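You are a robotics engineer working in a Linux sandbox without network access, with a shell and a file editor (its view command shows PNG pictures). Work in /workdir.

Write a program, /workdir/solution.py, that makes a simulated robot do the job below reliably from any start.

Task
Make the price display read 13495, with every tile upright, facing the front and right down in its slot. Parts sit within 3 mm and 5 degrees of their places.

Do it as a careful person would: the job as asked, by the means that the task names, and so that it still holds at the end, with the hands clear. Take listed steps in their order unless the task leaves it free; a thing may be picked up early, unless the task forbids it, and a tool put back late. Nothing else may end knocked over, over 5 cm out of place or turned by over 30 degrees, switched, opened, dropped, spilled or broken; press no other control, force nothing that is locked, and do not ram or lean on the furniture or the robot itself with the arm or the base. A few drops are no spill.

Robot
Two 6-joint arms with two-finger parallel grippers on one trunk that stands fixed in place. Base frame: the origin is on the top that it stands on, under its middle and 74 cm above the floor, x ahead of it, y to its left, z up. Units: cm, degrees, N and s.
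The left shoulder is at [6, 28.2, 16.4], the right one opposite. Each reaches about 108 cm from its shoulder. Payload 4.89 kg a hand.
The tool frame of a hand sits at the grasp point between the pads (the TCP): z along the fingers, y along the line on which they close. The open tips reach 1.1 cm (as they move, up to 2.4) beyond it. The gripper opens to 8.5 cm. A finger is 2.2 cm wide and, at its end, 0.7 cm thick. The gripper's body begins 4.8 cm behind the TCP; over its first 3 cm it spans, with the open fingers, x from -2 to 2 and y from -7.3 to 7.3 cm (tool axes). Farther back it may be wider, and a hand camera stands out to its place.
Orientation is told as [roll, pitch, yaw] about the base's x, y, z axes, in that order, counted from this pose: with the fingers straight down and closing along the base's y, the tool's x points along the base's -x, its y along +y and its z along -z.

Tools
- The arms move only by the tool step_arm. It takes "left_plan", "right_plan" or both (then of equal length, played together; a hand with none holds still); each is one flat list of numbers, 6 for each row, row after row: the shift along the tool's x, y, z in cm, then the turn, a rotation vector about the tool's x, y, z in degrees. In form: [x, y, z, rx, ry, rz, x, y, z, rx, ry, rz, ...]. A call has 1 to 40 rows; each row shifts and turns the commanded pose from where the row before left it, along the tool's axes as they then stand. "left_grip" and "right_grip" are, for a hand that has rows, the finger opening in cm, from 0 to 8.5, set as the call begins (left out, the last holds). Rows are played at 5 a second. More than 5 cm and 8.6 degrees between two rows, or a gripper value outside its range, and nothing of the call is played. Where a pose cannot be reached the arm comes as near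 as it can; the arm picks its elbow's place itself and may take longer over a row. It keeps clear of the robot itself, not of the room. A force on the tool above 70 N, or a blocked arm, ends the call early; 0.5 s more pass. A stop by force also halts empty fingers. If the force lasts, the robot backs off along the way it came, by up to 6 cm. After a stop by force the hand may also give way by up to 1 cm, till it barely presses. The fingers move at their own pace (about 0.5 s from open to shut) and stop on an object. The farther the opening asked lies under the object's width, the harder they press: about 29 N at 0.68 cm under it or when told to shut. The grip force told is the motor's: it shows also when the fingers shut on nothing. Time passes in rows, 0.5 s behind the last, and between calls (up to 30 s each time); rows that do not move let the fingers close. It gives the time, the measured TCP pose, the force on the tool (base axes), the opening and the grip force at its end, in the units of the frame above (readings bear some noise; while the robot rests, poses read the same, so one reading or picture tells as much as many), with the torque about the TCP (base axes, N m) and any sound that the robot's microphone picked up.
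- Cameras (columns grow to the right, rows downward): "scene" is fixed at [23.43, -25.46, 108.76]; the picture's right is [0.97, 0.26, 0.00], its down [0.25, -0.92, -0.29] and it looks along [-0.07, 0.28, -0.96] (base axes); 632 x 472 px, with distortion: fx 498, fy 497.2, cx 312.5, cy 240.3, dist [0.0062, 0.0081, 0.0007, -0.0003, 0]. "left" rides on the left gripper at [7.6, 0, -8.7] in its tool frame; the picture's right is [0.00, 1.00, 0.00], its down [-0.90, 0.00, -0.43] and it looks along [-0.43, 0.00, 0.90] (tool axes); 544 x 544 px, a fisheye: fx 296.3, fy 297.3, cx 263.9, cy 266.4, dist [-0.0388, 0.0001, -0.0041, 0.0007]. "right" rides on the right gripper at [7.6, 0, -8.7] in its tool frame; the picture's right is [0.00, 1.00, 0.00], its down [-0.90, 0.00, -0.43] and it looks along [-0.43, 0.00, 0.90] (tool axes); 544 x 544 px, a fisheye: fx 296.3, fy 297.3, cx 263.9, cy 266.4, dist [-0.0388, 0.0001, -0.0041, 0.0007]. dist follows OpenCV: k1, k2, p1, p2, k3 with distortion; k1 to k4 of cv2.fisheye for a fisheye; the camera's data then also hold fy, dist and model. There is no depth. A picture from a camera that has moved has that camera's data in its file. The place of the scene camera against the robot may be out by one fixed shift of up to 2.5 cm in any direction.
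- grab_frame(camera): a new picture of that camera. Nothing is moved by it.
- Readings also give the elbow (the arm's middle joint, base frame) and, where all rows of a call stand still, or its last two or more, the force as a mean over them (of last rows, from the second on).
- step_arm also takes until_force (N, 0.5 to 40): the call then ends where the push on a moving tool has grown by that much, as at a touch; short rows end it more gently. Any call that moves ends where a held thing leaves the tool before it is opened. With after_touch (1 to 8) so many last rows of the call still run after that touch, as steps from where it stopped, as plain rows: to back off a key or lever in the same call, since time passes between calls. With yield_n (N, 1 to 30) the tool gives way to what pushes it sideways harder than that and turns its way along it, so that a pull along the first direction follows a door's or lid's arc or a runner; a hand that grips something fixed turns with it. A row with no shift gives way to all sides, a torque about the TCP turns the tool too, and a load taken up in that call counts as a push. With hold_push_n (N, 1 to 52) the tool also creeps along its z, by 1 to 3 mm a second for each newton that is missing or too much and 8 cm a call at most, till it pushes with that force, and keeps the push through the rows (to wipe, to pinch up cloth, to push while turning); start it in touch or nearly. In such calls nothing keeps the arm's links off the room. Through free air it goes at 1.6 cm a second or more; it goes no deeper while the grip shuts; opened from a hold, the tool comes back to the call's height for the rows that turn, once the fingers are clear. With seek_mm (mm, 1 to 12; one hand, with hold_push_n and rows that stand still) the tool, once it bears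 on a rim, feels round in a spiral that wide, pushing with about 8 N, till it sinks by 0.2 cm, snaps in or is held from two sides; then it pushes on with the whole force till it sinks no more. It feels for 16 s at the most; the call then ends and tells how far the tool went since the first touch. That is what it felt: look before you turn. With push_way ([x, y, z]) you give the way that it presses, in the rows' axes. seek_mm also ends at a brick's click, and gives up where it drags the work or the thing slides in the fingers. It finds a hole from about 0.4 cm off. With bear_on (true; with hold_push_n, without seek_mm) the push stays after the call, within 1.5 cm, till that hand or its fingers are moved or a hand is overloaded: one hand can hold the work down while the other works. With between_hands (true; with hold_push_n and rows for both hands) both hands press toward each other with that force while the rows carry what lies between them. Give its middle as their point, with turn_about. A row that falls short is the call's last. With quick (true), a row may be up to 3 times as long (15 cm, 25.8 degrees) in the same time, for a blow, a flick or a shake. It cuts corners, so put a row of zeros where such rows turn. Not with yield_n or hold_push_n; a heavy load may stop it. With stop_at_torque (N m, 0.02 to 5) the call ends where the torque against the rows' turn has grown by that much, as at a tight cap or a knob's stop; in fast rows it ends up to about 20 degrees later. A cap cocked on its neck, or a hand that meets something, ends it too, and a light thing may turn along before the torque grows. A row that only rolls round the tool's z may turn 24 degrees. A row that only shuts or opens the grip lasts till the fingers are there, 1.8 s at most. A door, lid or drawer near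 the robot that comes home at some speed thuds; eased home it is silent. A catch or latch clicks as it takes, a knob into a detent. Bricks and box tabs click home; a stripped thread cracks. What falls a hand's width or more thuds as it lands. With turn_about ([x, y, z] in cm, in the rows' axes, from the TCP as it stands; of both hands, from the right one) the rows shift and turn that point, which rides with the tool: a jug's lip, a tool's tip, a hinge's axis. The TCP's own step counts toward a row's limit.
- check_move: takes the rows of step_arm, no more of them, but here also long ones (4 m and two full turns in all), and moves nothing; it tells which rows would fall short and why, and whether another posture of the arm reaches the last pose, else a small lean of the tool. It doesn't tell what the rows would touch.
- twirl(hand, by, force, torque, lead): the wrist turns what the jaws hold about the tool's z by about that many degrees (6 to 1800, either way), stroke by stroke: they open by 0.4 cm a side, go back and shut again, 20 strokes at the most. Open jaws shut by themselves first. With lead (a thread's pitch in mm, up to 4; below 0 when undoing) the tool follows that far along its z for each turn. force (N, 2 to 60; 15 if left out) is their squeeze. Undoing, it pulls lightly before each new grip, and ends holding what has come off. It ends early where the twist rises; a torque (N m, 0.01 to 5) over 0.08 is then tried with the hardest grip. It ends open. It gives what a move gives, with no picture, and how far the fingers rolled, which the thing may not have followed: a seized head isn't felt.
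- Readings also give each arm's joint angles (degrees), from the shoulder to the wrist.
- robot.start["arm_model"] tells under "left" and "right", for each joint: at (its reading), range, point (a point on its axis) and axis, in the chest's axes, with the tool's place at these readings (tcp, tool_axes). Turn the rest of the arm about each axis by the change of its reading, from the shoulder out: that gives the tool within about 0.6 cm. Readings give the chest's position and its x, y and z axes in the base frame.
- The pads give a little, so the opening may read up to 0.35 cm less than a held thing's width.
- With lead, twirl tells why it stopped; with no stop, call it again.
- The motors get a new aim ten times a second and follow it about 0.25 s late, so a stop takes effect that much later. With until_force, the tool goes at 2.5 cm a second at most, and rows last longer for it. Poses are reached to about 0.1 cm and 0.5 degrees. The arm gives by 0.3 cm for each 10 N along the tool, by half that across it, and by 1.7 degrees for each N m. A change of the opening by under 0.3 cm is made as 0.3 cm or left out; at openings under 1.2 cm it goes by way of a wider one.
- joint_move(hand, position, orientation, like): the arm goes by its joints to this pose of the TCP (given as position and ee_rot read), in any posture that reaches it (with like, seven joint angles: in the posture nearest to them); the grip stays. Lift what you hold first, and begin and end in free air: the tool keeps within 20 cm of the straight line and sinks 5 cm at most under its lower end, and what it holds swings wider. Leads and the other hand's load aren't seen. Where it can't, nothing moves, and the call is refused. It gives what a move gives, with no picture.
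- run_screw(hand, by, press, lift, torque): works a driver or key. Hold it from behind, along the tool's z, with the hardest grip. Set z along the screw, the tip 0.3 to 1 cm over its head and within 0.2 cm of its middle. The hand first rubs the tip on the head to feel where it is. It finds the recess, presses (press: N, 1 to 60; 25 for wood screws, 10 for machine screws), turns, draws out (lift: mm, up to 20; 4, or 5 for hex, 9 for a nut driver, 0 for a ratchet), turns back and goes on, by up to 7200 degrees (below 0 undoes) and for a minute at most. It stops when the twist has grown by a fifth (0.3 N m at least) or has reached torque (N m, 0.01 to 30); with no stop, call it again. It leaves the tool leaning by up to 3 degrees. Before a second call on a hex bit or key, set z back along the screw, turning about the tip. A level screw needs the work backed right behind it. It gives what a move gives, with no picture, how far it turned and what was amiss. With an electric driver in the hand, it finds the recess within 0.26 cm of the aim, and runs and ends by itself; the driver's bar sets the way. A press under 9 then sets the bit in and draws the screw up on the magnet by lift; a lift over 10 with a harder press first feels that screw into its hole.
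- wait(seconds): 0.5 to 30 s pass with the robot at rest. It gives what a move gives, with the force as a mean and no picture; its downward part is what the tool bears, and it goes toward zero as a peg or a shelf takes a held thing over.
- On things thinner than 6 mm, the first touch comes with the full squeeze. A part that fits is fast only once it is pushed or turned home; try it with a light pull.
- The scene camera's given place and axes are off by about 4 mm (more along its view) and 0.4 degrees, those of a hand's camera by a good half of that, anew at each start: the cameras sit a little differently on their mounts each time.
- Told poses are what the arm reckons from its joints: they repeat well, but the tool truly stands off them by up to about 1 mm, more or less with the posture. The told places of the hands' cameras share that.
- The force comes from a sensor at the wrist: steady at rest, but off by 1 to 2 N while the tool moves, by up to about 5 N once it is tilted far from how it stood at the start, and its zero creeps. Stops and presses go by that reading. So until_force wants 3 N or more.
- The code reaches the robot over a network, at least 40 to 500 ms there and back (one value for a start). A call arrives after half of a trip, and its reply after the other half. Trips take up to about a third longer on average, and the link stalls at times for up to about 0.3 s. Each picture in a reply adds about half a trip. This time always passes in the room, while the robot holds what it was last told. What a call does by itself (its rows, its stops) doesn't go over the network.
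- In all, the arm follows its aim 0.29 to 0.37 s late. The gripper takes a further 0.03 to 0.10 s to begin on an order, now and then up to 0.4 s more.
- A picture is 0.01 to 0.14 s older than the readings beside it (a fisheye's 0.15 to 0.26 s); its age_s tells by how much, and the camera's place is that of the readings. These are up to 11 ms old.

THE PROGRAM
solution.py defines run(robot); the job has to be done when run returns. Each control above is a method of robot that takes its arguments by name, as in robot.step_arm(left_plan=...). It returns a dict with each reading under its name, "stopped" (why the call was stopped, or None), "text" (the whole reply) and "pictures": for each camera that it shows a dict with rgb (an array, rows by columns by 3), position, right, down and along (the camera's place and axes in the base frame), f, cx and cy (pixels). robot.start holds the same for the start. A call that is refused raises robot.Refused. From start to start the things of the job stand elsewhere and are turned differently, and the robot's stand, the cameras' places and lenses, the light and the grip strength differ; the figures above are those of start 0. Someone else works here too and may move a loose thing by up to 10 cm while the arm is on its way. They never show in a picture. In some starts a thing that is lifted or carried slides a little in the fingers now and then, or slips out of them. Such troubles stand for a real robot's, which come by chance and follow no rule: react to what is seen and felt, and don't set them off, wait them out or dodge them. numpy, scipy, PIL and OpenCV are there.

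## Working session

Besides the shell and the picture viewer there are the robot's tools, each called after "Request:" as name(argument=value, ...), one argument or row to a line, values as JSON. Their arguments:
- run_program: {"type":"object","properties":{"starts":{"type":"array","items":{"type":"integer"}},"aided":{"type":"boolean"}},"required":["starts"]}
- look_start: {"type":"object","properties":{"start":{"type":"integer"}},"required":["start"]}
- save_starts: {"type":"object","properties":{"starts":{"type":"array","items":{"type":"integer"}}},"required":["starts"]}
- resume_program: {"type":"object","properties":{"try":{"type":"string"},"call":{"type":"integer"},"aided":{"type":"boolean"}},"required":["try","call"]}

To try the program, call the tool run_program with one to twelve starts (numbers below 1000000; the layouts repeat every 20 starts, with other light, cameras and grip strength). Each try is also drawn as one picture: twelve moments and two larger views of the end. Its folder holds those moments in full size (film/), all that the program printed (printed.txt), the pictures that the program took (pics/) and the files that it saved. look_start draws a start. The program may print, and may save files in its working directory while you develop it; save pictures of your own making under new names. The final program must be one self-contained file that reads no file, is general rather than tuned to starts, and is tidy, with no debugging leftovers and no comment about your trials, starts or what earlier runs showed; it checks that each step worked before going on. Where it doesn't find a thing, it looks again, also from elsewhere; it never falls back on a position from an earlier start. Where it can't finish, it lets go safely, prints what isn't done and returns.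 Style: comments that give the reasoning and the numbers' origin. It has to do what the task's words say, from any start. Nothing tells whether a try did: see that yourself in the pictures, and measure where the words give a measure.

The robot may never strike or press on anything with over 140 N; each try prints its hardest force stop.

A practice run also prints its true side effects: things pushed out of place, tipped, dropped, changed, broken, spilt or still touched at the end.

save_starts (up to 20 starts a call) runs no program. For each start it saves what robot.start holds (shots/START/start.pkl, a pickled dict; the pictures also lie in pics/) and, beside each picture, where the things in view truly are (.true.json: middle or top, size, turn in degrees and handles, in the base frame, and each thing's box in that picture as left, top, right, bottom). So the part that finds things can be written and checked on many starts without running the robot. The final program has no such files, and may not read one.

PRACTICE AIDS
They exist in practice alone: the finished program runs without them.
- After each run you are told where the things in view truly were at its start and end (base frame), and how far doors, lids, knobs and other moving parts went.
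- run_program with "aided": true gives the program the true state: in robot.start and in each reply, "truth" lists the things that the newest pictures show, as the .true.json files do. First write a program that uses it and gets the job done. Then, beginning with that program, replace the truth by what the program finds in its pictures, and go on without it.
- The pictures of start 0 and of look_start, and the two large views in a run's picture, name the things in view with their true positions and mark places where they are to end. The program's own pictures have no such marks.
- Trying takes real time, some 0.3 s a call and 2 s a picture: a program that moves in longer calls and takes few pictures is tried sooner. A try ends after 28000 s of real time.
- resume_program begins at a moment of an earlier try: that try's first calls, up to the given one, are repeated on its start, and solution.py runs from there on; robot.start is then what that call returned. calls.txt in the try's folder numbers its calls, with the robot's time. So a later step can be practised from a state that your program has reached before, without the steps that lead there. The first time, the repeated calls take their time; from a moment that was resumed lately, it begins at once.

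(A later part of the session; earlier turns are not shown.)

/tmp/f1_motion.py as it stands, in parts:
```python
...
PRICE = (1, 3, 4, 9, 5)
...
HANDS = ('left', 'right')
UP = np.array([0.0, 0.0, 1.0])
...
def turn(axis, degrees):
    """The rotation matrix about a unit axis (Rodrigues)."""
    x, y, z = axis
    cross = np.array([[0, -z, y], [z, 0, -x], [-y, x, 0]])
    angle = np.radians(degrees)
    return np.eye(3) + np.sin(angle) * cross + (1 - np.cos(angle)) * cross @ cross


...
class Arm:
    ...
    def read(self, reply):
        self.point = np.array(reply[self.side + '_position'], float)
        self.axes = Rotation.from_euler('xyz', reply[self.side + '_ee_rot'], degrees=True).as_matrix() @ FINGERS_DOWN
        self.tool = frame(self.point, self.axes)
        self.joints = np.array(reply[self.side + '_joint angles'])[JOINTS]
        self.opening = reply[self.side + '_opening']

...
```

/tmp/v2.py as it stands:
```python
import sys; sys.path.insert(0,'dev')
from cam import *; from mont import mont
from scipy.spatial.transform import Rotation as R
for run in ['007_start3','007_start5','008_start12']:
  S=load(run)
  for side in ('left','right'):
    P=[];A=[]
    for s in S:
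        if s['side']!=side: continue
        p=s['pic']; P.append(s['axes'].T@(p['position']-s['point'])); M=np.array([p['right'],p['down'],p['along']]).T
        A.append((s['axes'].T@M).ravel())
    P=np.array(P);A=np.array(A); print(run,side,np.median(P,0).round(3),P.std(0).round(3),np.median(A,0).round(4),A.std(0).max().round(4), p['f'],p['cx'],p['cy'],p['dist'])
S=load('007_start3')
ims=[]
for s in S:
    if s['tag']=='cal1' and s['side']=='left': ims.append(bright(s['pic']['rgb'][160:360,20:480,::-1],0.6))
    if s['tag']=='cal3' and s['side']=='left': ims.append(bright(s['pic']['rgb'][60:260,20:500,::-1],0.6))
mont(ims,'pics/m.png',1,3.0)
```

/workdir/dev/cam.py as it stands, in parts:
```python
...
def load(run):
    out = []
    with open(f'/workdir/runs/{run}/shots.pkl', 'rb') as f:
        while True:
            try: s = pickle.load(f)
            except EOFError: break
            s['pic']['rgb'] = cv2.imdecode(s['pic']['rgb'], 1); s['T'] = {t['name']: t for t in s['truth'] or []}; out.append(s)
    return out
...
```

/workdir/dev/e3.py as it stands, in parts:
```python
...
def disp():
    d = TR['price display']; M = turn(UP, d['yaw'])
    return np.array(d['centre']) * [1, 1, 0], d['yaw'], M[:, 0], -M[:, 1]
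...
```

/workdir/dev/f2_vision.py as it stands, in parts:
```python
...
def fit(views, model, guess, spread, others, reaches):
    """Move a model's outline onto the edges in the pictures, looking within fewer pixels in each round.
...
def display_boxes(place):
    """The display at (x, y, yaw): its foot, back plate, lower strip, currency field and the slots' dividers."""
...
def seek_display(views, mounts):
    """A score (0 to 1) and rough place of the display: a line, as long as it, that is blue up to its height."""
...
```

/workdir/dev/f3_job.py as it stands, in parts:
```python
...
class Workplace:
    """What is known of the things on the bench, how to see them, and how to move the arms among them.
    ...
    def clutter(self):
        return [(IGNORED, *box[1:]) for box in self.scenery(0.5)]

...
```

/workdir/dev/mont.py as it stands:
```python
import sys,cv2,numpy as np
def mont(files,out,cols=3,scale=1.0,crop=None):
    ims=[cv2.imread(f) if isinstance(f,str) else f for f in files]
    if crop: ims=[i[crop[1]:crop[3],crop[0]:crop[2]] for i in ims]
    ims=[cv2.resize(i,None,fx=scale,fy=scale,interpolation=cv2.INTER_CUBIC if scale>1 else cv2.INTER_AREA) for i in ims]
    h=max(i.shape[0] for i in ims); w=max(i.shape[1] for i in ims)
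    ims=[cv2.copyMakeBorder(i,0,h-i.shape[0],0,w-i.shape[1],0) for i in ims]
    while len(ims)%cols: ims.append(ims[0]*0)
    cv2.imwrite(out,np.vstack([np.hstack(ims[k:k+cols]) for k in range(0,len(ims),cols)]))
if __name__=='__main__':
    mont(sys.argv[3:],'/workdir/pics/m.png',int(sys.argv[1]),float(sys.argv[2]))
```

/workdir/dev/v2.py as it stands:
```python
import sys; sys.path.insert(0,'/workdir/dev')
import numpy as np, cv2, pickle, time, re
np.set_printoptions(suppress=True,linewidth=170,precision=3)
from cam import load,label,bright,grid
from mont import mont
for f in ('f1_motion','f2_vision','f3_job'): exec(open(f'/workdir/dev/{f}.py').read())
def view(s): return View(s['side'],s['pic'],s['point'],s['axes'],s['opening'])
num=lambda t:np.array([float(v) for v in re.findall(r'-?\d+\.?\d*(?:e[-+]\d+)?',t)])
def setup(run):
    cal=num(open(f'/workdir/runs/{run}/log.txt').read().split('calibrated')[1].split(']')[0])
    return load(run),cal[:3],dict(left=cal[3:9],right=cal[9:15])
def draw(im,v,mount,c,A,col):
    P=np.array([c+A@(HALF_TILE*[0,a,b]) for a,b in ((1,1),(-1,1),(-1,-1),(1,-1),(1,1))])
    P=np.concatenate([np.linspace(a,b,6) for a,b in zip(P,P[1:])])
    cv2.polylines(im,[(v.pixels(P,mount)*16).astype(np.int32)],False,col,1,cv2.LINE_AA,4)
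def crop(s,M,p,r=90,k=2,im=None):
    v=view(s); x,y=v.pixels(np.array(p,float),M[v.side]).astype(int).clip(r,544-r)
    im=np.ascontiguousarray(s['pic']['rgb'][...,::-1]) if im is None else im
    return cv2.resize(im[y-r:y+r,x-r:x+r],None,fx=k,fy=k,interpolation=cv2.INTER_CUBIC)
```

```bash
cd /workdir/dev; cat > mkdisp.py <<'EOF'
from v2 import *
import glob,os
out={}
for d in sorted(glob.glob('../runs/*/shots.pkl')):
    run=d.split('/')[2]
    if int(run[:3])<9 or int(run[:3]) in (17,18,19): continue
    try: S,D,M=setup(run)
    except Exception as e: print(run,e); continue
    far=[s for s in S[:6] if 'pose' in s and (np.allclose(np.abs(s['pose'][:3]),(34,8,42),atol=.1) or np.allclose(np.abs(s['pose'][:3]),(52,14,32),atol=.1))]
    reads=[i for i,s in enumerate(S) if 'pose' in s and abs(s['pose'][4]+40)<.1]
    T=None
    for s in S:
        for t in s.get('truth') or []:
            if 'display' in t['name'] and T is None: T=t
    print(run,len(S),len(far),reads[:7],D,T and (T['centre'],T['yaw']), [(s['tag'],s.get('pose')) for s in S[:4]] if len(far)!=4 else '')
EOF
python mkdisp.py 2>&1 | cut -c1-260 | awk 'NR%3==1'
```

```text
009_start10 30 2 [13, 17, 21, 25, 29] [17.17  8.08 95.8 ] ([17.2, 8.1, 6.2], 96.0) [('survey', array([  52.,   14.,   32., -168.,  -25.])), ('survey', array([ 52., -14.,  32., 168., -25.])), ('cal', array([ 25.41 ,   9.291,  21.   , 172.   , -10.   ])), ('cal'
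009_start4 30 2 [13, 17, 21, 25, 29] [16.93 13.09 94.94] ([16.9, 13.1, 6.2], 95.0) [('survey', array([  52.,   14.,   32., -168.,  -25.])), ('survey', array([ 52., -14.,  32., 168., -25.])), ('cal', array([ 24.798,  13.986,  21.   , 172.   , -10.   ])), ('cal'
010_start17 35 4 [12, 16, 20, 26, 30, 34] [27.59  4.   80.85] ([27.6, 4.0, 6.2], 81.0) 
010_start20 37 4 [12, 16, 24, 28, 32, 36] [15.49  3.9  98.02] ([15.5, 3.9, 6.2], 98.0) 
010_start25 35 4 [12, 16, 20, 26, 30, 34] [24.43 -1.25 77.08] ([24.4, -1.2, 6.2], 77.0) 
010_start31 33 4 [12, 16, 20, 24, 28, 32] [22.09 16.56 93.43] ([22.1, 16.6, 6.2], 93.0) 
011_start18 36 4 [] [28.02  5.65 79.72] ([28.0, 5.6, 6.2], 80.0) 
011_start3 34 4 [] [ 18.33   3.13 103.05] ([18.3, 3.1, 6.2], 103.0) 
012_start18 130 4 [12, 14, 16, 21, 31, 33, 35] [28.01  5.63 79.73] ([28.0, 5.6, 6.2], 80.0) 
013_start10 59 4 [12, 16, 20, 24, 26, 28, 39] [17.17  8.1  95.71] ([17.2, 8.1, 6.2], 96.0) 
013_start5 46 4 [12, 14, 16, 27, 31, 35, 39] [24.44 -1.25 77.03] ([24.4, -1.2, 6.2], 77.0) 
013_start9 63 4 [12, 16, 18, 20, 25, 30, 34] [15.34  7.05 94.39] ([15.3, 7.1, 6.2], 94.0) 
014_start12 53 4 [12, 14, 16, 26, 30, 34, 38] [26.22  7.17 75.02] ([26.2, 7.1, 6.2], 75.0) 
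014_start4 45 4 [12, 16, 18, 22, 26, 30, 32] [16.94 13.08 94.98] ([16.9, 13.1, 6.2], 95.0) 
015_start100 44 4 [12, 16, 18, 22, 24, 26, 28] [15.52  3.85 98.19] None 
015_start103 33 4 [12, 16, 20, 24, 28, 32] [ 18.34   3.12 103.03] None 
015_start106 33 4 [12, 16, 20, 24, 28, 32] [28.93  1.5  81.18] None 
015_start109 33 4 [12, 16, 20, 24, 28, 32] [15.34  7.01 94.3 ] None 
016_start42 43 4 [12, 14, 18, 20, 22, 30, 34] [20.37  4.8  93.65] ([20.3, 4.8, 6.2], 94.0) 
016_start45 65 4 [12, 16, 18, 20, 29, 38, 42] [24.43 -1.2  77.04] ([24.4, -1.2, 6.2], 77.0) 
020_start48 42 4 [12, 16, 18, 22, 26, 28, 30] [21.71  8.98 90.39] ([21.7, 9.0, 6.2], 90.0) 
020_start51 57 4 [12, 16, 24, 26, 28, 33, 38] [22.06 16.55 93.45] ([22.1, 16.6, 6.2], 93.0) 
020_start54 37 4 [12, 16, 18, 22, 24, 28, 32] [19.72  5.72 88.09] ([19.7, 5.7, 6.2], 88.0) 
```

```bash
cd /workdir/dev; cat > mkdisp.py <<'EOF'
from v2 import *
import glob,os
out={}
for d in sorted(glob.glob('../runs/*/shots.pkl')):
    run=d.split('/')[2]
    if int(run[:3]) not in (10,13,14,15,16,20): continue
    S,D,M=setup(run)
    L=open(d.replace('shots.pkl','log.txt')).read()
    if run=='020_start50':
        D=np.array([17.17,8.1,95.75])
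    reads=[i for i,s in enumerate(S) if abs(s['pose'][4]+40)<.1]
    tl=[l for l in L.split('\n') if l.startswith('tiles')]
    try: homes={k:np.array(v) for k,v in eval(tl[min(1,len(tl)-1)][6:]).items()}
    except Exception as e: print(run,'no homes',tl[:1],e); continue
    out[run]=dict(far=S[:4],near=S[4:12],first=S[reads[0]],last=S[reads[-1]],D=D,M=M,homes=homes)
pickle.dump(out,open('/tmp/disp.pkl','wb')); print(len(out))
EOF
python mkdisp.py 2>&1 | cut -c1-200 | tail -15
cat > t_disp.py <<'EOF'
from v2 import *
R=pickle.load(open('/tmp/disp.pkl','rb'))
def wp(r,M,slots=()):
    w=Workplace.__new__(Workplace); w.mounts=M; w.homes=r['homes']; w.racked=set(w.homes)-{PRICE[s] for s in slots}; w.heights={s:0 for s in slots}; w.display=r['D'].copy(); return w
def err(p,D):
    return np.r_[(turn(UP,D[2]-90).T@np.r_[p[:2]-D[:2],0])[:2],p[2]-D[2]]
if __name__=='__main__':
  for run,r in R.items():
    Z={k:np.zeros(6) for k in HANDS}; line=run
    for views,M in ((r['far'],Z),(r['far'][:2],r['M']),(r['far'][2:],r['M'])):
        V=[view(s) for s in views]; sc,p=seek_display(V,M); line+=' | %.2f %s'%(sc,err(p,r['D']).round(1))
    print(line,flush=True)
EOF
time python t_disp.py
```

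```text
54
010_start13 | 0.73 [-0.7 -0.1  0.2] | 0.70 [-0.7  0.4  0.2] | 0.75 [-0.7 -0.1  0.2]
010_start15 | 0.68 [-0.1  0.7  0.7] | 0.69 [-0.5 -0.3  0.7] | 0.71 [-0.5 -0.3 -1.3]
010_start17 | 0.57 [-0.1 -0.  -0.8] | 0.57 [ 0.5 -0.4 -0.8] | 0.61 [-0.2  1.  -0.8]
010_start18 | 0.58 [ 0.5 -0.   0.2] | 0.60 [ 0.5 -0.   0.2] | 0.65 [ 0.  -0.1 -1.8]
010_start19 | 0.62 [-0.3 -0.2 -1.7] | 0.63 [-0.3  0.3  0.3] | 0.63 [-0.3  0.3 -1.7]
010_start20 | 0.68 [-0.5 -0.3 -0. ] | 0.83 [-0.5  0.2 -0. ] | 0.66 [-0.3 -1.9 -0. ]
010_start21 | 0.68 [-0.1  0.5 -1.2] | 0.68 [-0.6  0.5  0.8] | 0.68 [-0.6  0.5 -1.2]
010_start22 | 0.72 [-0.2  0.7  0.3] | 0.78 [-0.3  0.2  0.3] | 0.67 [-0.3  0.2 -1.7]
010_start25 | 0.58 [ 0.1 -0.2 -1.1] | 0.52 [ 0.5  0.4 -1.1] | 0.68 [-0.4 -0.3 -1.1]
010_start26 | 0.57 [ 0.   0.  -1.1] | 0.57 [0.5 0.1 0.9] | 0.62 [-0.4 -0.5 -1.1]
010_start29 | 0.61 [-0.3  0.5 -2.5] | 0.83 [-0.3 -0.  -0.5] | 0.56 [-0.3 -0.  -0.5]
010_start31 | 0.67 [-0.1 -0.1 -1.4] | 0.69 [-0.1 -0.1 -1.4] | 0.63 [-0.1 -0.1 -1.4]
013_start1 | 0.67 [-0.1  0.5 -1.3] | 0.69 [-0.1  0.5  0.7] | 0.64 [-0.1  0.5 -1.3]
013_start10 | 0.63 [-0.1  0.4 -1.7] | 0.80 [-0.2 -0.6  0.3] | 0.59 [-0.1  0.4 -1.7]
013_start2 | 0.68 [0.2 0.7 0.2] | 0.79 [-0.3  0.2  0.2] | 0.66 [-0.2  1.7  0.2]
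013_start3 | 0.68 [-0.2  0.5 -1.1] | 0.82 [-0.3 -0.  -1.1] | 0.60 [ 0.  -0.6 -1.1]
013_start5 | 0.59 [0.  0.3 1. ] | 0.60 [ 0.5  0.4 -1. ] | 0.70 [-0.4 -0.3 -1. ]
013_start6 | 0.59 [ 0.   0.2 -1.5] | 0.57 [0.5 0.2 0.5] | 0.64 [ 0.   0.2 -1.5]
013_start7 | 0.62 [ 0.2  0.2 -1.5] | 0.56 [0.5 0.8 0.5] | 0.69 [-0.3  0.  -1.5]
013_start9 | 0.73 [-0.3 -0.  -0.4] | 0.83 [-0.3  0.5 -0.4] | 0.63 [-0.3 -0.  -0.4]
014_start10 | 0.62 [-0.1  0.9 -1.8] | 0.80 [-0.2 -0.6  0.2] | 0.59 [-0.1  0.4 -1.8]
014_start11 | 0.65 [-0.   0.5 -1.4] | 0.70 [-0.1 -0.5 -1.4] | 0.60 [-0.   0.5 -1.4]
014_start12 | 0.62 [-0.3  0.3 -1. ] | 0.59 [ 0.4 -0.6 -1. ] | 0.76 [-0.3  0.3 -1. ]
014_start16 | 0.53 [0.6 0.2 0.5] | 0.53 [0.6 0.2 0.5] | 0.55 [ 0.1  0.1 -1.5]
014_start3 | 0.69 [-0.4 -0.1 -0.9] | 0.81 [-0.4 -0.1 -0.9] | 0.59 [-0.2  0.4 -0.9]
014_start4 | 0.63 [-0.4  1.  -1. ] | 0.76 [-0.4  0.5 -1. ] | 0.54 [-0.4  1.  -1. ]
014_start8 | 0.69 [-0.3  0.1 -0.3] | 0.72 [-0.3  0.6 -0.3] | 0.69 [-0.3  0.6 -0.3]
014_start9 | 0.73 [-0.3 -0.  -0.4] | 0.83 [-0.3  0.5 -0.4] | 0.63 [-0.3 -0.  -0.4]
015_start100 | 0.65 [-0.1 -0.3 -2.2] | 0.83 [-0.4  0.7 -0.2] | 0.66 [-0.3 -1.8 -0.2]
015_start101 | 0.66 [-0.1  0.6 -1.4] | 0.67 [-0.1  1.1  0.6] | 0.69 [-0.6  0.6 -1.4]
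015_start102 | 0.65 [-0.2  0.7 -1.7] | 0.80 [-0.3  0.2  0.3] | 0.64 [-0.3  0.2 -1.7]
015_start103 | 0.65 [ 0.1 -0.2 -1. ] | 0.82 [-0.4 -0.  -1. ] | 0.57 [ 0.  -0.6 -1. ]
015_start104 | 0.70 [ 0.  -0.1 -0.9] | 0.80 [-0.4  0.9 -0.9] | 0.63 [ 0.1  0.4 -2.9]
015_start105 | 0.56 [0.1 0.2 1.1] | 0.55 [ 0.6  0.3 -0.9] | 0.65 [-0.3 -0.4 -0.9]
015_start106 | 0.58 [ 0.1  0.  -1.2] | 0.57 [0.6 0.1 0.8] | 0.64 [-0.3 -0.6 -1.2]
015_start107 | 0.58 [-0.4  0.5 -1.5] | 0.59 [0.6 0.8 0.5] | 0.73 [-0.2  0.  -1.5]
015_start108 | 0.65 [ 0.3 -0.  -0.3] | 0.73 [-0.2 -0.  -0.3] | 0.65 [-0.2  0.5 -0.3]
015_start109 | 0.64 [-0.2  1.5 -0.3] | 0.84 [-0.3  0.5 -0.3] | 0.58 [-0.3  0.  -0.3]
016_start40 | 0.65 [ 0.   0.2 -0.2] | 0.81 [-0.5  0.2 -0.2] | 0.61 [-0.3 -5.3 -0.2]
016_start41 | 0.64 [-0.1  0.5 -1.3] | 0.68 [-0.1  0.5  0.7] | 0.66 [-0.6  0.6 -1.3]
016_start42 | 0.69 [ 0.1  0.2 -1.7] | 0.79 [-0.4  0.2  0.3] | 0.65 [-0.4  0.2 -1.7]
016_start43 | 0.65 [ 0.1 -0.2 -1. ] | 0.79 [-0.3  0.4 -1. ] | 0.57 [-0.  -0.7 -1. ]
016_start44 | 0.68 [ 0.1  0.3 -1. ] | 0.79 [-0.3  1.4 -1. ] | 0.63 [-0.4  0.9 -1. ]
016_start45 | 0.61 [ 0.1 -0.3 -1. ] | 0.54 [ 0.5  0.3 -1. ] | 0.69 [-0.4 -0.4 -1. ]
016_start46 | 0.56 [ 0.   0.  -1.2] | 0.56 [0.5 0.1 0.8] | 0.62 [ 0.1 -0.4 -3.2]
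016_start47 | 0.65 [0.1 0.6 0.5] | 0.60 [0.6 0.7 0.5] | 0.73 [-0.3  0.  -1.5]
020_start48 | 0.72 [-0.2  0.5 -0.4] | 0.75 [-0.2  0.5 -0.4] | 0.69 [-0.2  0.5 -0.4]
020_start49 | 0.65 [-0.2  1.4 -0.4] | 0.83 [-0.3 -0.1 -0.4] | 0.56 [-0.3 -0.1 -0.4]
020_start50 | 0.67 [-0.5  2.   0.2] | 0.82 [-0.2 -0.1  0.2] | 0.63 [-0.1  0.4 -1.8]
020_start51 | 0.54 [-0.1 -0.  -1.5] | 0.61 [-0.1 -0.5 -1.5] | 0.50 [-0.   0.5 -1.5]
020_start52 | 0.65 [-0.3  0.3 -1.1] | 0.58 [ 0.4 -0.5 -1.1] | 0.76 [-0.3  0.3 -1.1]
020_start53 | 0.72 [-0.2 -0.1  0.1] | 0.72 [-0.4  3.9  0.1] | 0.75 [-0.7 -0.1  0.1]
020_start54 | 0.66 [-0.2  0.3 -0.1] | 0.76 [-0.2  0.8 -0.1] | 0.72 [-0.2  0.3 -0.1]
020_start55 | 0.70 [-0.1  0.6  0.6] | 0.69 [-0.5 -0.4  0.6] | 0.71 [-0.1  0.1 -1.4]
real	1m11.866s
user	1m11.132s
sys	0m0.788s
```

```bash
cd /workdir/dev; cat > t_disp2.py <<'EOF'
from t_disp import *
import sys
part=int(sys.argv[1])
def F(V,M,g,spread,reaches,others): return fit(V,lambda x:(display_boxes(x),M),g,[spread,spread,2*spread],others,reaches)
for run,r in list(R.items())[part::2]:
    Z={k:np.zeros(6) for k in HANDS}; line=run[:3]+run[9:].rjust(4)
    w=wp(r,r['M']); t=time.time()
    for views,M in ((r['far'],Z),(r['far'][:2],r['M']),(r['far'][2:],r['M'])):
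        V=[view(s) for s in views]; sc,p=seek_display(V,M)
        fits=[F(V,M,p+s*turn(UP,p[2])[:,0],3,(8,4,4),w.clutter()) for s in np.arange(-6,6.1,1.5)]
        x,sh=max(fits,key=lambda f:f[1]); wrong=max([f[1] for f in fits if abs(err(f[0],r['D'])[1])>1]+[0])
        line+=' | %.2f/%.2f %s'%(sh,wrong,err(x,r['D']).round(1))
    print(line,'%.0fs'%(time.time()-t),flush=True)
EOF
export OMP_NUM_THREADS=1; (python t_disp2.py 0 > /tmp/a0 & python t_disp2.py 1 > /tmp/a1; wait); sort /tmp/a0 /tmp/a1
```

```text
010  13 | 0.73/0.60 [-0.3 -0.2  0. ] | 0.80/0.67 [ 0.   0.  -0.1] | 0.80/0.66 [ 0.  -0.  -0.1] 4s
010  15 | 0.53/0.45 [-0.2  0.3 -0.1] | 0.76/0.69 [-0.   0.  -0.1] | 0.72/0.61 [ 0.  -0.1 -0. ] 7s
010  17 | 0.42/0.35 [-0.1 -0.1  0.3] | 0.87/0.74 [-0.   0.1  0. ] | 0.76/0.64 [ 0.  -0.1 -0.1] 6s
010  18 | 0.46/0.42 [ 0.  -0.1 -0.3] | 0.86/0.75 [ 0.   0.  -0.1] | 0.78/0.66 [ 0.  -0.  -0.1] 7s
010  19 | 0.65/0.54 [-0.3  0.   0. ] | 0.85/0.72 [-0.  0.  0.] | 0.78/0.67 [ 0.  -0.  -0.1] 6s
010  20 | 0.71/0.62 [-0.2  0.1 -0.2] | 0.89/0.76 [-0.  0. -0.] | 0.84/0.67 [ 0.  -0.  -0.2] 6s
010  21 | 0.45/0.33 [-0.1  0.2  0.5] | 0.76/0.65 [-0.   0.1  0. ] | 0.76/0.65 [-0.  0.  0.] 5s
010  22 | 0.74/0.60 [-0. -0. -0.] | 0.78/0.63 [ 0.   0.1 -0. ] | 0.79/0.66 [ 0. -0.  0.] 6s
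010  25 | 0.54/0.43 [ 0.1 -0.  -0. ] | 0.85/0.71 [-0.  0. -0.] | 0.81/0.64 [ 0.  -0.  -0.1] 6s
010  26 | 0.55/0.46 [-0.1  0.2  0.2] | 0.93/0.78 [ 0.   0.1 -0. ] | 0.82/0.68 [ 0.  -0.1  0. ] 7s
010  29 | 0.48/0.38 [-0.1  0.3  0. ] | 0.91/0.72 [-0.   0.  -0.1] | 0.77/0.62 [ 0.  0. -0.] 5s
010  31 | 0.77/0.57 [ 0.1  0.1 -0.2] | 0.78/0.62 [-0.  0. -0.] | 0.81/0.59 [ 0.  -0.  -0.1] 6s
013   1 | 0.64/0.56 [-0.1  0.   0. ] | 0.80/0.69 [0. 0. 0.] | 0.74/0.64 [-0.  0. -0.] 4s
013   2 | 0.55/0.42 [0.2 0.2 0.1] | 0.84/0.70 [-0.   0.  -0.1] | 0.76/0.62 [ 0.  -0.1 -0. ] 4s
013   3 | 0.59/0.50 [ 0.  0. -0.] | 0.89/0.73 [0.  0.  0.1] | 0.78/0.67 [ 0.  -0.  -0.1] 4s
013   5 | 0.64/0.56 [-0.1  0.1 -0. ] | 0.87/0.77 [-0.   0.1 -0.1] | 0.80/0.63 [ 0.  -0.1 -0.1] 4s
013   6 | 0.79/0.70 [ 0.1  0.1 -0.4] | 0.88/0.76 [-0.  -0.  -0.1] | 0.84/0.69 [0. 0. 0.] 4s
013   7 | 0.55/0.44 [-0.   0.1  0.4] | 0.81/0.69 [-0.   0.1 -0.1] | 0.80/0.66 [-0.  -0.1 -0. ] 4s
013   9 | 0.88/0.71 [ 0.  -0.1  0. ] | 0.92/0.79 [0. 0. 0.] | 0.79/0.61 [ 0.  -0.  -0.1] 4s
013  10 | 0.57/0.47 [-0.1  0.3  0.3] | 0.91/0.76 [-0.   0.1 -0. ] | 0.76/0.66 [-0.   0.   0.1] 5s
014   3 | 0.67/0.55 [-0.  -0.   0.2] | 0.91/0.68 [-0.  0.  0.] | 0.76/0.65 [-0.   0.   0.2] 4s
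014   4 | 0.71/0.52 [-0.1  0.1  0.2] | 0.88/0.67 [-0. -0. -0.] | 0.70/0.51 [ 0.   0.1 -0.1] 4s
014   8 | 0.44/0.39 [-0.  -0.1 -0.5] | 0.84/0.70 [0. 0. 0.] | 0.72/0.61 [-0.  -0.1  0. ] 4s
014   9 | 0.90/0.71 [ 0.  -0.1  0.1] | 0.91/0.77 [ 0.  -0.   0.1] | 0.83/0.66 [ 0.   0.  -0.1] 4s
014  10 | 0.56/0.45 [-0.2  0.3  0.2] | 0.90/0.73 [-0.   0.1  0. ] | 0.75/0.64 [-0.   0.   0.1] 3s
014  11 | 0.74/0.58 [0.1 0.1 0. ] | 0.80/0.62 [-0. -0. -0.] | 0.83/0.57 [ 0.   0.  -0.1] 4s
014  12 | 0.63/0.55 [-0.1 -0.2 -0.3] | 0.85/0.72 [ 0.   0.  -0.1] | 0.77/0.60 [ 0.  -0.  -0.1] 4s
014  16 | 0.81/0.73 [ 0.   0.1 -0.1] | 0.90/0.72 [ 0.  0. -0.] | 0.82/0.74 [ 0.  -0.1  0. ] 4s
015 100 | 0.69/0.56 [-0.1 -0.  -0. ] | 0.90/0.75 [0.  0.1 0. ] | 0.77/0.62 [ 0.  -0.   0.1] 4s
015 101 | 0.61/0.53 [ 0.1  0.1 -0. ] | 0.80/0.68 [ 0. -0. -0.] | 0.78/0.61 [-0.  0.  0.] 4s
015 102 | 0.44/0.37 [0.2 0.2 0.3] | 0.75/0.56 [ 0.  -0.  -0.1] | 0.77/0.65 [ 0.  -0.  -0.1] 5s
015 103 | 0.66/0.53 [ 0.2 -0.1 -0.1] | 0.90/0.67 [0. 0. 0.] | 0.79/0.67 [-0.  -0.  -0.1] 4s
015 104 | 0.77/0.59 [0.1 0.  0.3] | 0.92/0.72 [-0.  0. -0.] | 0.75/0.58 [-0. -0.  0.] 5s
015 105 | 0.66/0.57 [-0.1  0.   0.1] | 0.85/0.78 [-0.   0.  -0.1] | 0.83/0.63 [-0.  -0.  -0.1] 4s
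015 106 | 0.57/0.45 [0.2 0.4 0.1] | 0.93/0.77 [-0.   0.  -0.1] | 0.85/0.69 [-0.  -0.1  0. ] 5s
015 107 | 0.55/0.44 [-0.   0.1  0.1] | 0.87/0.69 [-0.  0. -0.] | 0.75/0.54 [-0.  -0.  -0.1] 4s
015 108 | 0.35/0.33 [-0.  -0.2 -0.8] | 0.79/0.60 [-0. -0. -0.] | 0.68/0.59 [-0.  0. -0.] 4s
015 109 | 0.65/0.52 [ 0.1  0.2 -0.1] | 0.92/0.80 [ 0.  0. -0.] | 0.70/0.57 [ 0.   0.1 -0. ] 4s
016  40 | 0.59/0.50 [0.2 0.2 0.2] | 0.89/0.75 [ 0.  0. -0.] | 0.83/0.59 [ 0. -0. -0.] 4s
016  41 | 0.41/0.31 [-0.2  0.2  0.2] | 0.85/0.71 [ 0.  -0.  -0.1] | 0.74/0.67 [ 0.   0.1 -0. ] 5s
016  42 | 0.51/0.42 [0.2 0.2 0.4] | 0.74/0.55 [ 0.  0. -0.] | 0.79/0.67 [-0. -0.  0.] 5s
016  43 | 0.73/0.59 [ 0.2 -0.1 -0. ] | 0.87/0.71 [0. 0. 0.] | 0.79/0.71 [ 0.  -0.1 -0. ] 5s
016  44 | 0.84/0.61 [0.1 0.  0.3] | 0.91/0.69 [ 0.  0. -0.] | 0.73/0.50 [ 0.  -0.1  0.1] 4s
016  45 | 0.41/0.41 [-0.3  1.9 -0.2] | 0.85/0.73 [-0.  0. -0.] | 0.81/0.64 [ 0.  -0.  -0.1] 5s
016  46 | 0.39/0.34 [-0.1 -0.1  0.1] | 0.90/0.73 [-0.  0.  0.] | 0.84/0.69 [-0. -0. -0.] 5s
016  47 | 0.29/0.27 [-0.2 -0.1 -0.3] | 0.82/0.68 [-0.   0.  -0.1] | 0.76/0.62 [-0.   0.  -0.1] 4s
020  48 | 0.61/0.52 [-0.   0.2  0.2] | 0.79/0.68 [-0. -0. -0.] | 0.70/0.60 [-0.  0. -0.] 4s
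020  49 | 0.46/0.42 [ 0.2 -0.1 -1. ] | 0.91/0.76 [ 0.   0.  -0.1] | 0.72/0.61 [ 0.  0. -0.] 3s
020  50 | 0.70/0.58 [-0.2 -0.2  0. ] | 0.88/0.68 [ 0.  -0.   0.1] | 0.65/0.52 [ 0.  -0.   0.1] 3s
020  51 | 0.56/0.46 [-0.1 -0.1 -0.1] | 0.78/0.62 [-0.  -0.  -0.1] | 0.79/0.57 [ 0.   0.  -0.1] 4s
020  52 | 0.72/0.58 [ 0.2  0.  -0.3] | 0.83/0.69 [-0.  0. -0.] | 0.79/0.64 [ 0.  -0.1 -0.1] 4s
020  53 | 0.72/0.66 [ 0.2  0.3 -0.1] | 0.85/0.71 [0. 0. 0.] | 0.77/0.62 [ 0.  -0.1 -0.1] 3s
020  54 | 0.55/0.48 [ 0.2 -0.1 -0.3] | 0.81/0.71 [ 0.   0.  -0.1] | 0.77/0.59 [ 0.  -0.  -0.1] 4s
020  55 | 0.74/0.63 [-0.  -0.1  0. ] | 0.80/0.72 [-0.   0.  -0.1] | 0.74/0.63 [ 0.  -0.1 -0.1] 4s
```

```bash
cd /workdir/dev; cat > t_disp3.py <<'EOF'
from t_disp import *
import sys
part=int(sys.argv[1])
def F(V,M,g,spread,reaches,others): return fit(V,lambda x:(display_boxes(x),M),g,[spread,spread,2*spread],others,reaches)
for run,r in list(R.items())[part::2]:
    if run=='020_start50': continue
    line=run[:3]+run[9:].rjust(4); M=r['M']; p=r['D']
    for s,w in ((r['first'],wp(r,M)),(r['last'],wp(r,M,range(5)))):
        V=[view(s)]
        for sp,re_ in ((1,(8,4,2,2)),(0.5,(5,2,2)),(0.3,(2,2))):
            x,sh=F(V,M,p,sp,re_,w.clutter()); e=err(x,p); line+=' %.2f(%4.1f %4.1f %4.1f)'%(sh,*e)
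        fits=[F(V,M,p+k*turn(UP,p[2])[:,0],0.5,(5,2,2),w.clutter()) for k in (-6.3,-3,-1.5,1.5,3,6.3)]
        line+=' w%.2f |'%max([f[1] for f in fits if abs(err(f[0],p)[1])>1]+[0])
    print(line,flush=True)
EOF
export OMP_NUM_THREADS=1; (python t_disp3.py 0 > /tmp/a0 & python t_disp3.py 1 > /tmp/a1; wait); sort /tmp/a0 /tmp/a1
```

```text
010  13 0.59( 0.0  0.0  0.3) 0.61( 0.0  0.0  0.2) 0.62( 0.0  0.0  0.2) w0.55 | 0.79( 0.0  0.0  0.1) 0.80( 0.0  0.0  0.1) 0.80( 0.0  0.0  0.1) w0.51 |
010  15 0.68(-0.1  0.1  0.5) 0.66(-0.1  0.0  0.4) 0.66(-0.1  0.0  0.3) w0.56 | 0.77(-0.1  0.0  0.2) 0.76(-0.1  0.0  0.1) 0.74(-0.1  0.0  0.1) w0.62 |
010  17 0.82(-0.1  0.0  0.2) 0.83(-0.1  0.0  0.2) 0.83(-0.1  0.0  0.2) w0.69 | 0.80(-0.0 -0.1 -0.0) 0.82(-0.0 -0.1 -0.0) 0.81(-0.0 -0.1  0.0) w0.60 |
010  18 0.77(-0.0  0.0  0.1) 0.75(-0.0  0.0  0.1) 0.75(-0.0  0.0  0.1) w0.62 | 0.85( 0.0 -0.0  0.1) 0.84( 0.0 -0.0  0.1) 0.85( 0.0 -0.0  0.1) w0.62 |
010  19 0.75(-0.0  0.1  0.3) 0.75(-0.0  0.1  0.3) 0.76(-0.0  0.1  0.3) w0.63 | 0.85(-0.0  0.0  0.1) 0.84(-0.0  0.0  0.1) 0.83(-0.0  0.0  0.1) w0.58 |
010  20 0.79(-0.1  0.0  0.1) 0.77(-0.1  0.0  0.1) 0.75(-0.1  0.0  0.1) w0.63 | 0.81(-0.1  0.0  0.1) 0.84(-0.1  0.0  0.1) 0.83(-0.1  0.0  0.1) w0.63 |
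010  21 0.62( 0.0  0.1  0.5) 0.63( 0.0  0.1  0.5) 0.62( 0.0  0.1  0.4) w0.61 | 0.68(-0.0  0.0  0.2) 0.73(-0.0  0.0  0.1) 0.74(-0.0  0.0  0.1) w0.47 |
010  22 0.78( 0.0  0.2  0.5) 0.79( 0.0  0.2  0.5) 0.80( 0.0  0.1  0.4) w0.65 | 0.83(-0.0  0.1  0.2) 0.81(-0.0  0.1  0.2) 0.84(-0.0  0.1  0.2) w0.53 |
010  25 0.61(-0.1  0.0  0.3) 0.60(-0.1  0.0  0.2) 0.58(-0.1  0.0  0.2) w0.50 | 0.72(-0.1  0.1  0.3) 0.73(-0.1  0.1  0.2) 0.72(-0.1  0.1  0.2) w0.48 |
010  26 0.77(-0.0 -0.0  0.0) 0.78(-0.0 -0.0  0.0) 0.78(-0.0 -0.0  0.0) w0.64 | 0.80(-0.0 -0.0  0.2) 0.81(-0.0 -0.0  0.2) 0.81(-0.0 -0.0  0.2) w0.59 |
010  29 0.80( 0.0  0.1  0.3) 0.78( 0.0  0.0  0.3) 0.79( 0.0  0.0  0.3) w0.64 | 0.84( 0.0  0.0  0.2) 0.83( 0.0  0.0  0.2) 0.83( 0.0 -0.0  0.2) w0.55 |
010  31 0.75(-0.1  0.0  0.1) 0.76(-0.1  0.0  0.1) 0.74(-0.1  0.0  0.1) w0.63 | 0.81( 0.0 -0.0  0.0) 0.79( 0.0 -0.0  0.0) 0.79( 0.0 -0.0  0.0) w0.62 |
013   1 0.72(-0.0  0.0  0.5) 0.70(-0.0  0.0  0.5) 0.74(-0.0  0.0  0.4) w0.66 | 0.74(-0.0 -0.0  0.1) 0.75(-0.0 -0.0  0.1) 0.75(-0.0 -0.0  0.1) w0.50 |
013   2 0.80(-0.1  0.1  0.5) 0.80(-0.1  0.1  0.5) 0.79(-0.1  0.1  0.5) w0.64 | 0.76( 0.0 -0.0  0.2) 0.79( 0.0 -0.0  0.2) 0.76( 0.0 -0.0  0.2) w0.54 |
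013   3 0.77(-0.1  0.1  0.4) 0.78(-0.1  0.1  0.4) 0.80(-0.1  0.1  0.3) w0.66 | 0.83( 0.0  0.0  0.0) 0.85( 0.0  0.0  0.0) 0.82( 0.0 -0.0  0.0) w0.58 |
013   5 0.77(-0.1  0.1  0.1) 0.75(-0.1  0.1  0.1) 0.76(-0.1  0.1  0.1) w0.62 | 0.79(-0.0  0.1  0.2) 0.81(-0.1  0.1  0.2) 0.80(-0.0  0.1  0.2) w0.58 |
013   6 0.65(-0.2  0.0  0.3) 0.65(-0.2  0.0  0.3) 0.66(-0.2  0.0  0.3) w0.57 | 0.82( 0.1  0.1  0.3) 0.83( 0.1  0.1  0.3) 0.84( 0.1  0.1  0.2) w0.54 |
013   7 0.69(-0.1  0.0  0.2) 0.70(-0.1  0.0  0.2) 0.68(-0.1  0.0  0.2) w0.56 | 0.79(-0.0 -0.0  0.0) 0.80(-0.0 -0.0  0.0) 0.81(-0.0 -0.0  0.0) w0.58 |
013   9 0.80(-0.1  0.1  0.2) 0.81(-0.1  0.1  0.2) 0.79(-0.1  0.1  0.2) w0.67 | 0.79(-0.1  0.0  0.2) 0.81(-0.1  0.0  0.2) 0.79(-0.1  0.0  0.2) w0.56 |
013  10 0.74(-0.0  0.1  0.3) 0.75(-0.0  0.1  0.3) 0.74(-0.0  0.1  0.2) w0.66 | 0.81( 0.0  0.1  0.0) 0.82( 0.0  0.1  0.0) 0.84( 0.0  0.1  0.0) w0.62 |
014   3 0.75(-0.0  0.0  0.1) 0.74(-0.0  0.0  0.1) 0.74(-0.0  0.0  0.1) w0.66 | 0.83( 0.0 -0.1 -0.0) 0.82( 0.1 -0.1 -0.0) 0.84( 0.0 -0.1 -0.0) w0.62 |
014   4 0.78( 0.0 -0.0  0.0) 0.76( 0.0 -0.0  0.0) 0.78( 0.0 -0.0  0.0) w0.66 | 0.75(-0.0  0.0  0.1) 0.77(-0.0  0.0  0.1) 0.76(-0.0  0.0  0.1) w0.61 |
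014   8 0.71(-0.1  0.0  0.2) 0.71(-0.0  0.0  0.2) 0.71(-0.0  0.0  0.2) w0.66 | 0.81(-0.1 -0.1  0.1) 0.78(-0.1 -0.1  0.1) 0.74(-0.1 -0.1  0.1) w0.68 |
014   9 0.77(-0.1  0.1  0.2) 0.78(-0.1  0.1  0.2) 0.78(-0.1  0.1  0.2) w0.66 | 0.62(-0.0  0.1 -0.1) 0.63(-0.0  0.1 -0.1) 0.67(-0.0  0.0 -0.0) w0.52 |
014  10 0.77(-0.0  0.1  0.3) 0.77(-0.0  0.1  0.3) 0.80(-0.0  0.1  0.2) w0.68 | 0.82(-0.0  0.0 -0.0) 0.82(-0.1  0.0  0.0) 0.81(-0.0  0.0  0.0) w0.60 |
014  11 0.76(-0.0  0.0  0.1) 0.77(-0.0  0.0  0.1) 0.76(-0.0  0.0  0.1) w0.64 | 0.78(-0.0 -0.0  0.1) 0.79(-0.0 -0.0  0.1) 0.79(-0.0 -0.0  0.1) w0.63 |
014  12 0.74(-0.1  0.0  0.1) 0.74(-0.1  0.0  0.1) 0.73(-0.1  0.0  0.1) w0.57 | 0.78( 0.1  0.0  0.2) 0.77( 0.1  0.0  0.2) 0.81( 0.1  0.0  0.2) w0.55 |
014  16 0.69(-0.1  0.0  0.2) 0.69(-0.1  0.0  0.2) 0.70(-0.1  0.0  0.2) w0.62 | 0.75(-0.1  0.1  0.2) 0.74(-0.1  0.1  0.2) 0.75(-0.1  0.1  0.1) w0.59 |
015 100 0.82(-0.0  0.0  0.1) 0.82(-0.0  0.0  0.1) 0.81(-0.0  0.0  0.1) w0.62 | 0.83(-0.0  0.0  0.0) 0.83(-0.0  0.0  0.0) 0.84(-0.0  0.0 -0.0) w0.62 |
015 101 0.71( 0.1  0.0  0.6) 0.68( 0.1  0.0  0.6) 0.70( 0.1  0.0  0.5) w0.67 | 0.78(-0.0 -0.0  0.2) 0.79(-0.0 -0.0  0.2) 0.76(-0.0 -0.0  0.2) w0.56 |
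015 102 0.78( 0.0  0.0  0.3) 0.78( 0.0  0.0  0.3) 0.79( 0.0  0.0  0.3) w0.64 | 0.84( 0.0  0.1  0.2) 0.84( 0.0  0.1  0.2) 0.82( 0.0  0.1  0.2) w0.53 |
015 103 0.74( 0.0  0.1  0.1) 0.75( 0.0  0.1  0.1) 0.75( 0.0  0.1  0.1) w0.60 | 0.79(-0.0  0.1  0.2) 0.77(-0.0  0.1  0.1) 0.77(-0.0  0.0  0.1) w0.61 |
015 104 0.77(-0.1 -0.0  0.0) 0.79(-0.1 -0.0  0.0) 0.77(-0.1 -0.0  0.0) w0.66 | 0.77(-0.0 -0.1 -0.0) 0.77(-0.0 -0.1 -0.0) 0.78(-0.0 -0.1 -0.0) w0.62 |
015 105 0.69( 0.1 -0.2 -0.1) 0.66( 0.1 -0.2 -0.1) 0.66( 0.1 -0.2 -0.0) w0.61 | 0.79( 0.1 -0.0  0.0) 0.78( 0.1 -0.0  0.0) 0.79( 0.1 -0.0  0.0) w0.57 |
015 106 0.75(-0.0  0.0  0.2) 0.76(-0.0  0.0  0.2) 0.78(-0.0  0.0  0.1) w0.60 | 0.83( 0.0 -0.0  0.0) 0.80( 0.0 -0.0  0.0) 0.83( 0.0 -0.0  0.0) w0.58 |
015 107 0.74( 0.0  0.0  0.2) 0.74( 0.0  0.0  0.2) 0.74( 0.0  0.0  0.2) w0.62 | 0.81( 0.0 -0.0  0.0) 0.80( 0.0 -0.0  0.0) 0.81(-0.0 -0.0  0.0) w0.62 |
015 108 0.68(-0.1 -0.0  0.3) 0.66(-0.1 -0.0  0.3) 0.66(-0.1 -0.0  0.2) w0.67 | 0.76( 0.0 -0.1  0.1) 0.77( 0.0 -0.1  0.1) 0.76( 0.0 -0.1  0.1) w0.67 |
015 109 0.82( 0.0  0.1  0.1) 0.81( 0.0  0.1  0.1) 0.81( 0.0  0.1  0.1) w0.67 | 0.81( 0.1  0.0  0.2) 0.79( 0.1  0.1  0.2) 0.82( 0.1  0.0  0.1) w0.56 |
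016  40 0.79(-0.1  0.0  0.2) 0.79(-0.1  0.0  0.2) 0.76(-0.1  0.0  0.1) w0.64 | 0.86( 0.0  0.1  0.1) 0.86( 0.1  0.1  0.1) 0.85( 0.1  0.1  0.1) w0.63 |
016  41 0.62( 0.0  0.1  0.3) 0.64( 0.0  0.1  0.3) 0.63( 0.0  0.1  0.2) w0.60 | 0.74(-0.0  0.0 -0.1) 0.75(-0.0  0.0 -0.1) 0.74(-0.0  0.0 -0.1) w0.50 |
016  42 0.77(-0.0  0.1  0.2) 0.75(-0.0  0.1  0.2) 0.75(-0.0  0.1  0.2) w0.65 | 0.76( 0.0  0.1  0.1) 0.77( 0.0  0.1  0.1) 0.79( 0.0  0.1  0.1) w0.51 |
016  43 0.80(-0.0  0.0  0.1) 0.78(-0.0  0.0  0.1) 0.81(-0.0  0.0  0.1) w0.69 | 0.80(-0.1 -0.1  0.1) 0.78(-0.1 -0.1  0.1) 0.79(-0.1 -0.1  0.1) w0.60 |
016  44 0.74(-0.0  0.0  0.2) 0.73(-0.0  0.0  0.2) 0.73(-0.0  0.0  0.2) w0.64 | 0.79(-0.0  0.0  0.1) 0.77(-0.0  0.0  0.1) 0.80(-0.0  0.0  0.1) w0.60 |
016  45 0.69(-0.1  0.0  0.3) 0.68(-0.1  0.0  0.3) 0.69(-0.1  0.0  0.3) w0.58 | 0.77(-0.1 -0.0  0.2) 0.76(-0.1 -0.0  0.2) 0.77(-0.1 -0.0  0.2) w0.58 |
016  46 0.68(-0.1  0.0  0.3) 0.69(-0.1  0.0  0.3) 0.71(-0.1  0.0  0.2) w0.58 | 0.84(-0.0  0.0  0.1) 0.82(-0.0  0.0  0.1) 0.82(-0.0  0.0  0.1) w0.54 |
016  47 0.75(-0.1 -0.1  0.1) 0.74(-0.1 -0.1  0.1) 0.76(-0.1 -0.1  0.2) w0.64 | 0.79(-0.1  0.0  0.1) 0.79(-0.1  0.0  0.1) 0.79(-0.1  0.0  0.1) w0.59 |
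020  48 0.70(-0.1 -0.1  0.3) 0.70(-0.1 -0.1  0.3) 0.69(-0.1 -0.1  0.3) w0.66 | 0.77( 0.0  0.0  0.0) 0.76( 0.0  0.0  0.0) 0.79( 0.0  0.0  0.0) w0.69 |
020  49 0.80( 0.0  0.0  0.3) 0.81( 0.0  0.0  0.2) 0.80( 0.0  0.0  0.2) w0.67 | 0.81(-0.1 -0.0  0.0) 0.83(-0.1 -0.0  0.0) 0.81(-0.1 -0.0  0.0) w0.55 |
020  51 0.75(-0.0 -0.1  0.1) 0.74(-0.0 -0.1  0.1) 0.74(-0.0 -0.1  0.1) w0.63 | 0.74( 0.0 -0.1 -0.0) 0.75( 0.0 -0.0 -0.0) 0.74( 0.0 -0.0 -0.0) w0.58 |
020  52 0.76(-0.1 -0.0  0.2) 0.75(-0.1 -0.0  0.2) 0.72(-0.1 -0.0  0.2) w0.60 | 0.84( 0.0  0.0  0.0) 0.86( 0.0  0.0  0.0) 0.85( 0.0  0.0  0.0) w0.61 |
020  53 0.72( 0.0  0.2  0.6) 0.75( 0.0  0.2  0.5) 0.77( 0.0  0.2  0.5) w0.66 | 0.77(-0.0 -0.0  0.1) 0.77(-0.0 -0.0  0.1) 0.79(-0.0 -0.0  0.1) w0.48 |
020  54 0.74( 0.1  0.1  0.1) 0.74( 0.1  0.1  0.1) 0.74( 0.1  0.1  0.1) w0.61 | 0.83( 0.1  0.0  0.0) 0.80( 0.1  0.0  0.1) 0.80( 0.1  0.0  0.0) w0.59 |
020  55 0.40( 0.2 -0.3 -1.6) 0.65(-0.1  0.1  0.6) 0.62(-0.1  0.1  0.5) w0.60 | 0.69(-0.0  0.0  0.2) 0.68(-0.0  0.0  0.2) 0.71(-0.0  0.0  0.2) w0.61 |
```

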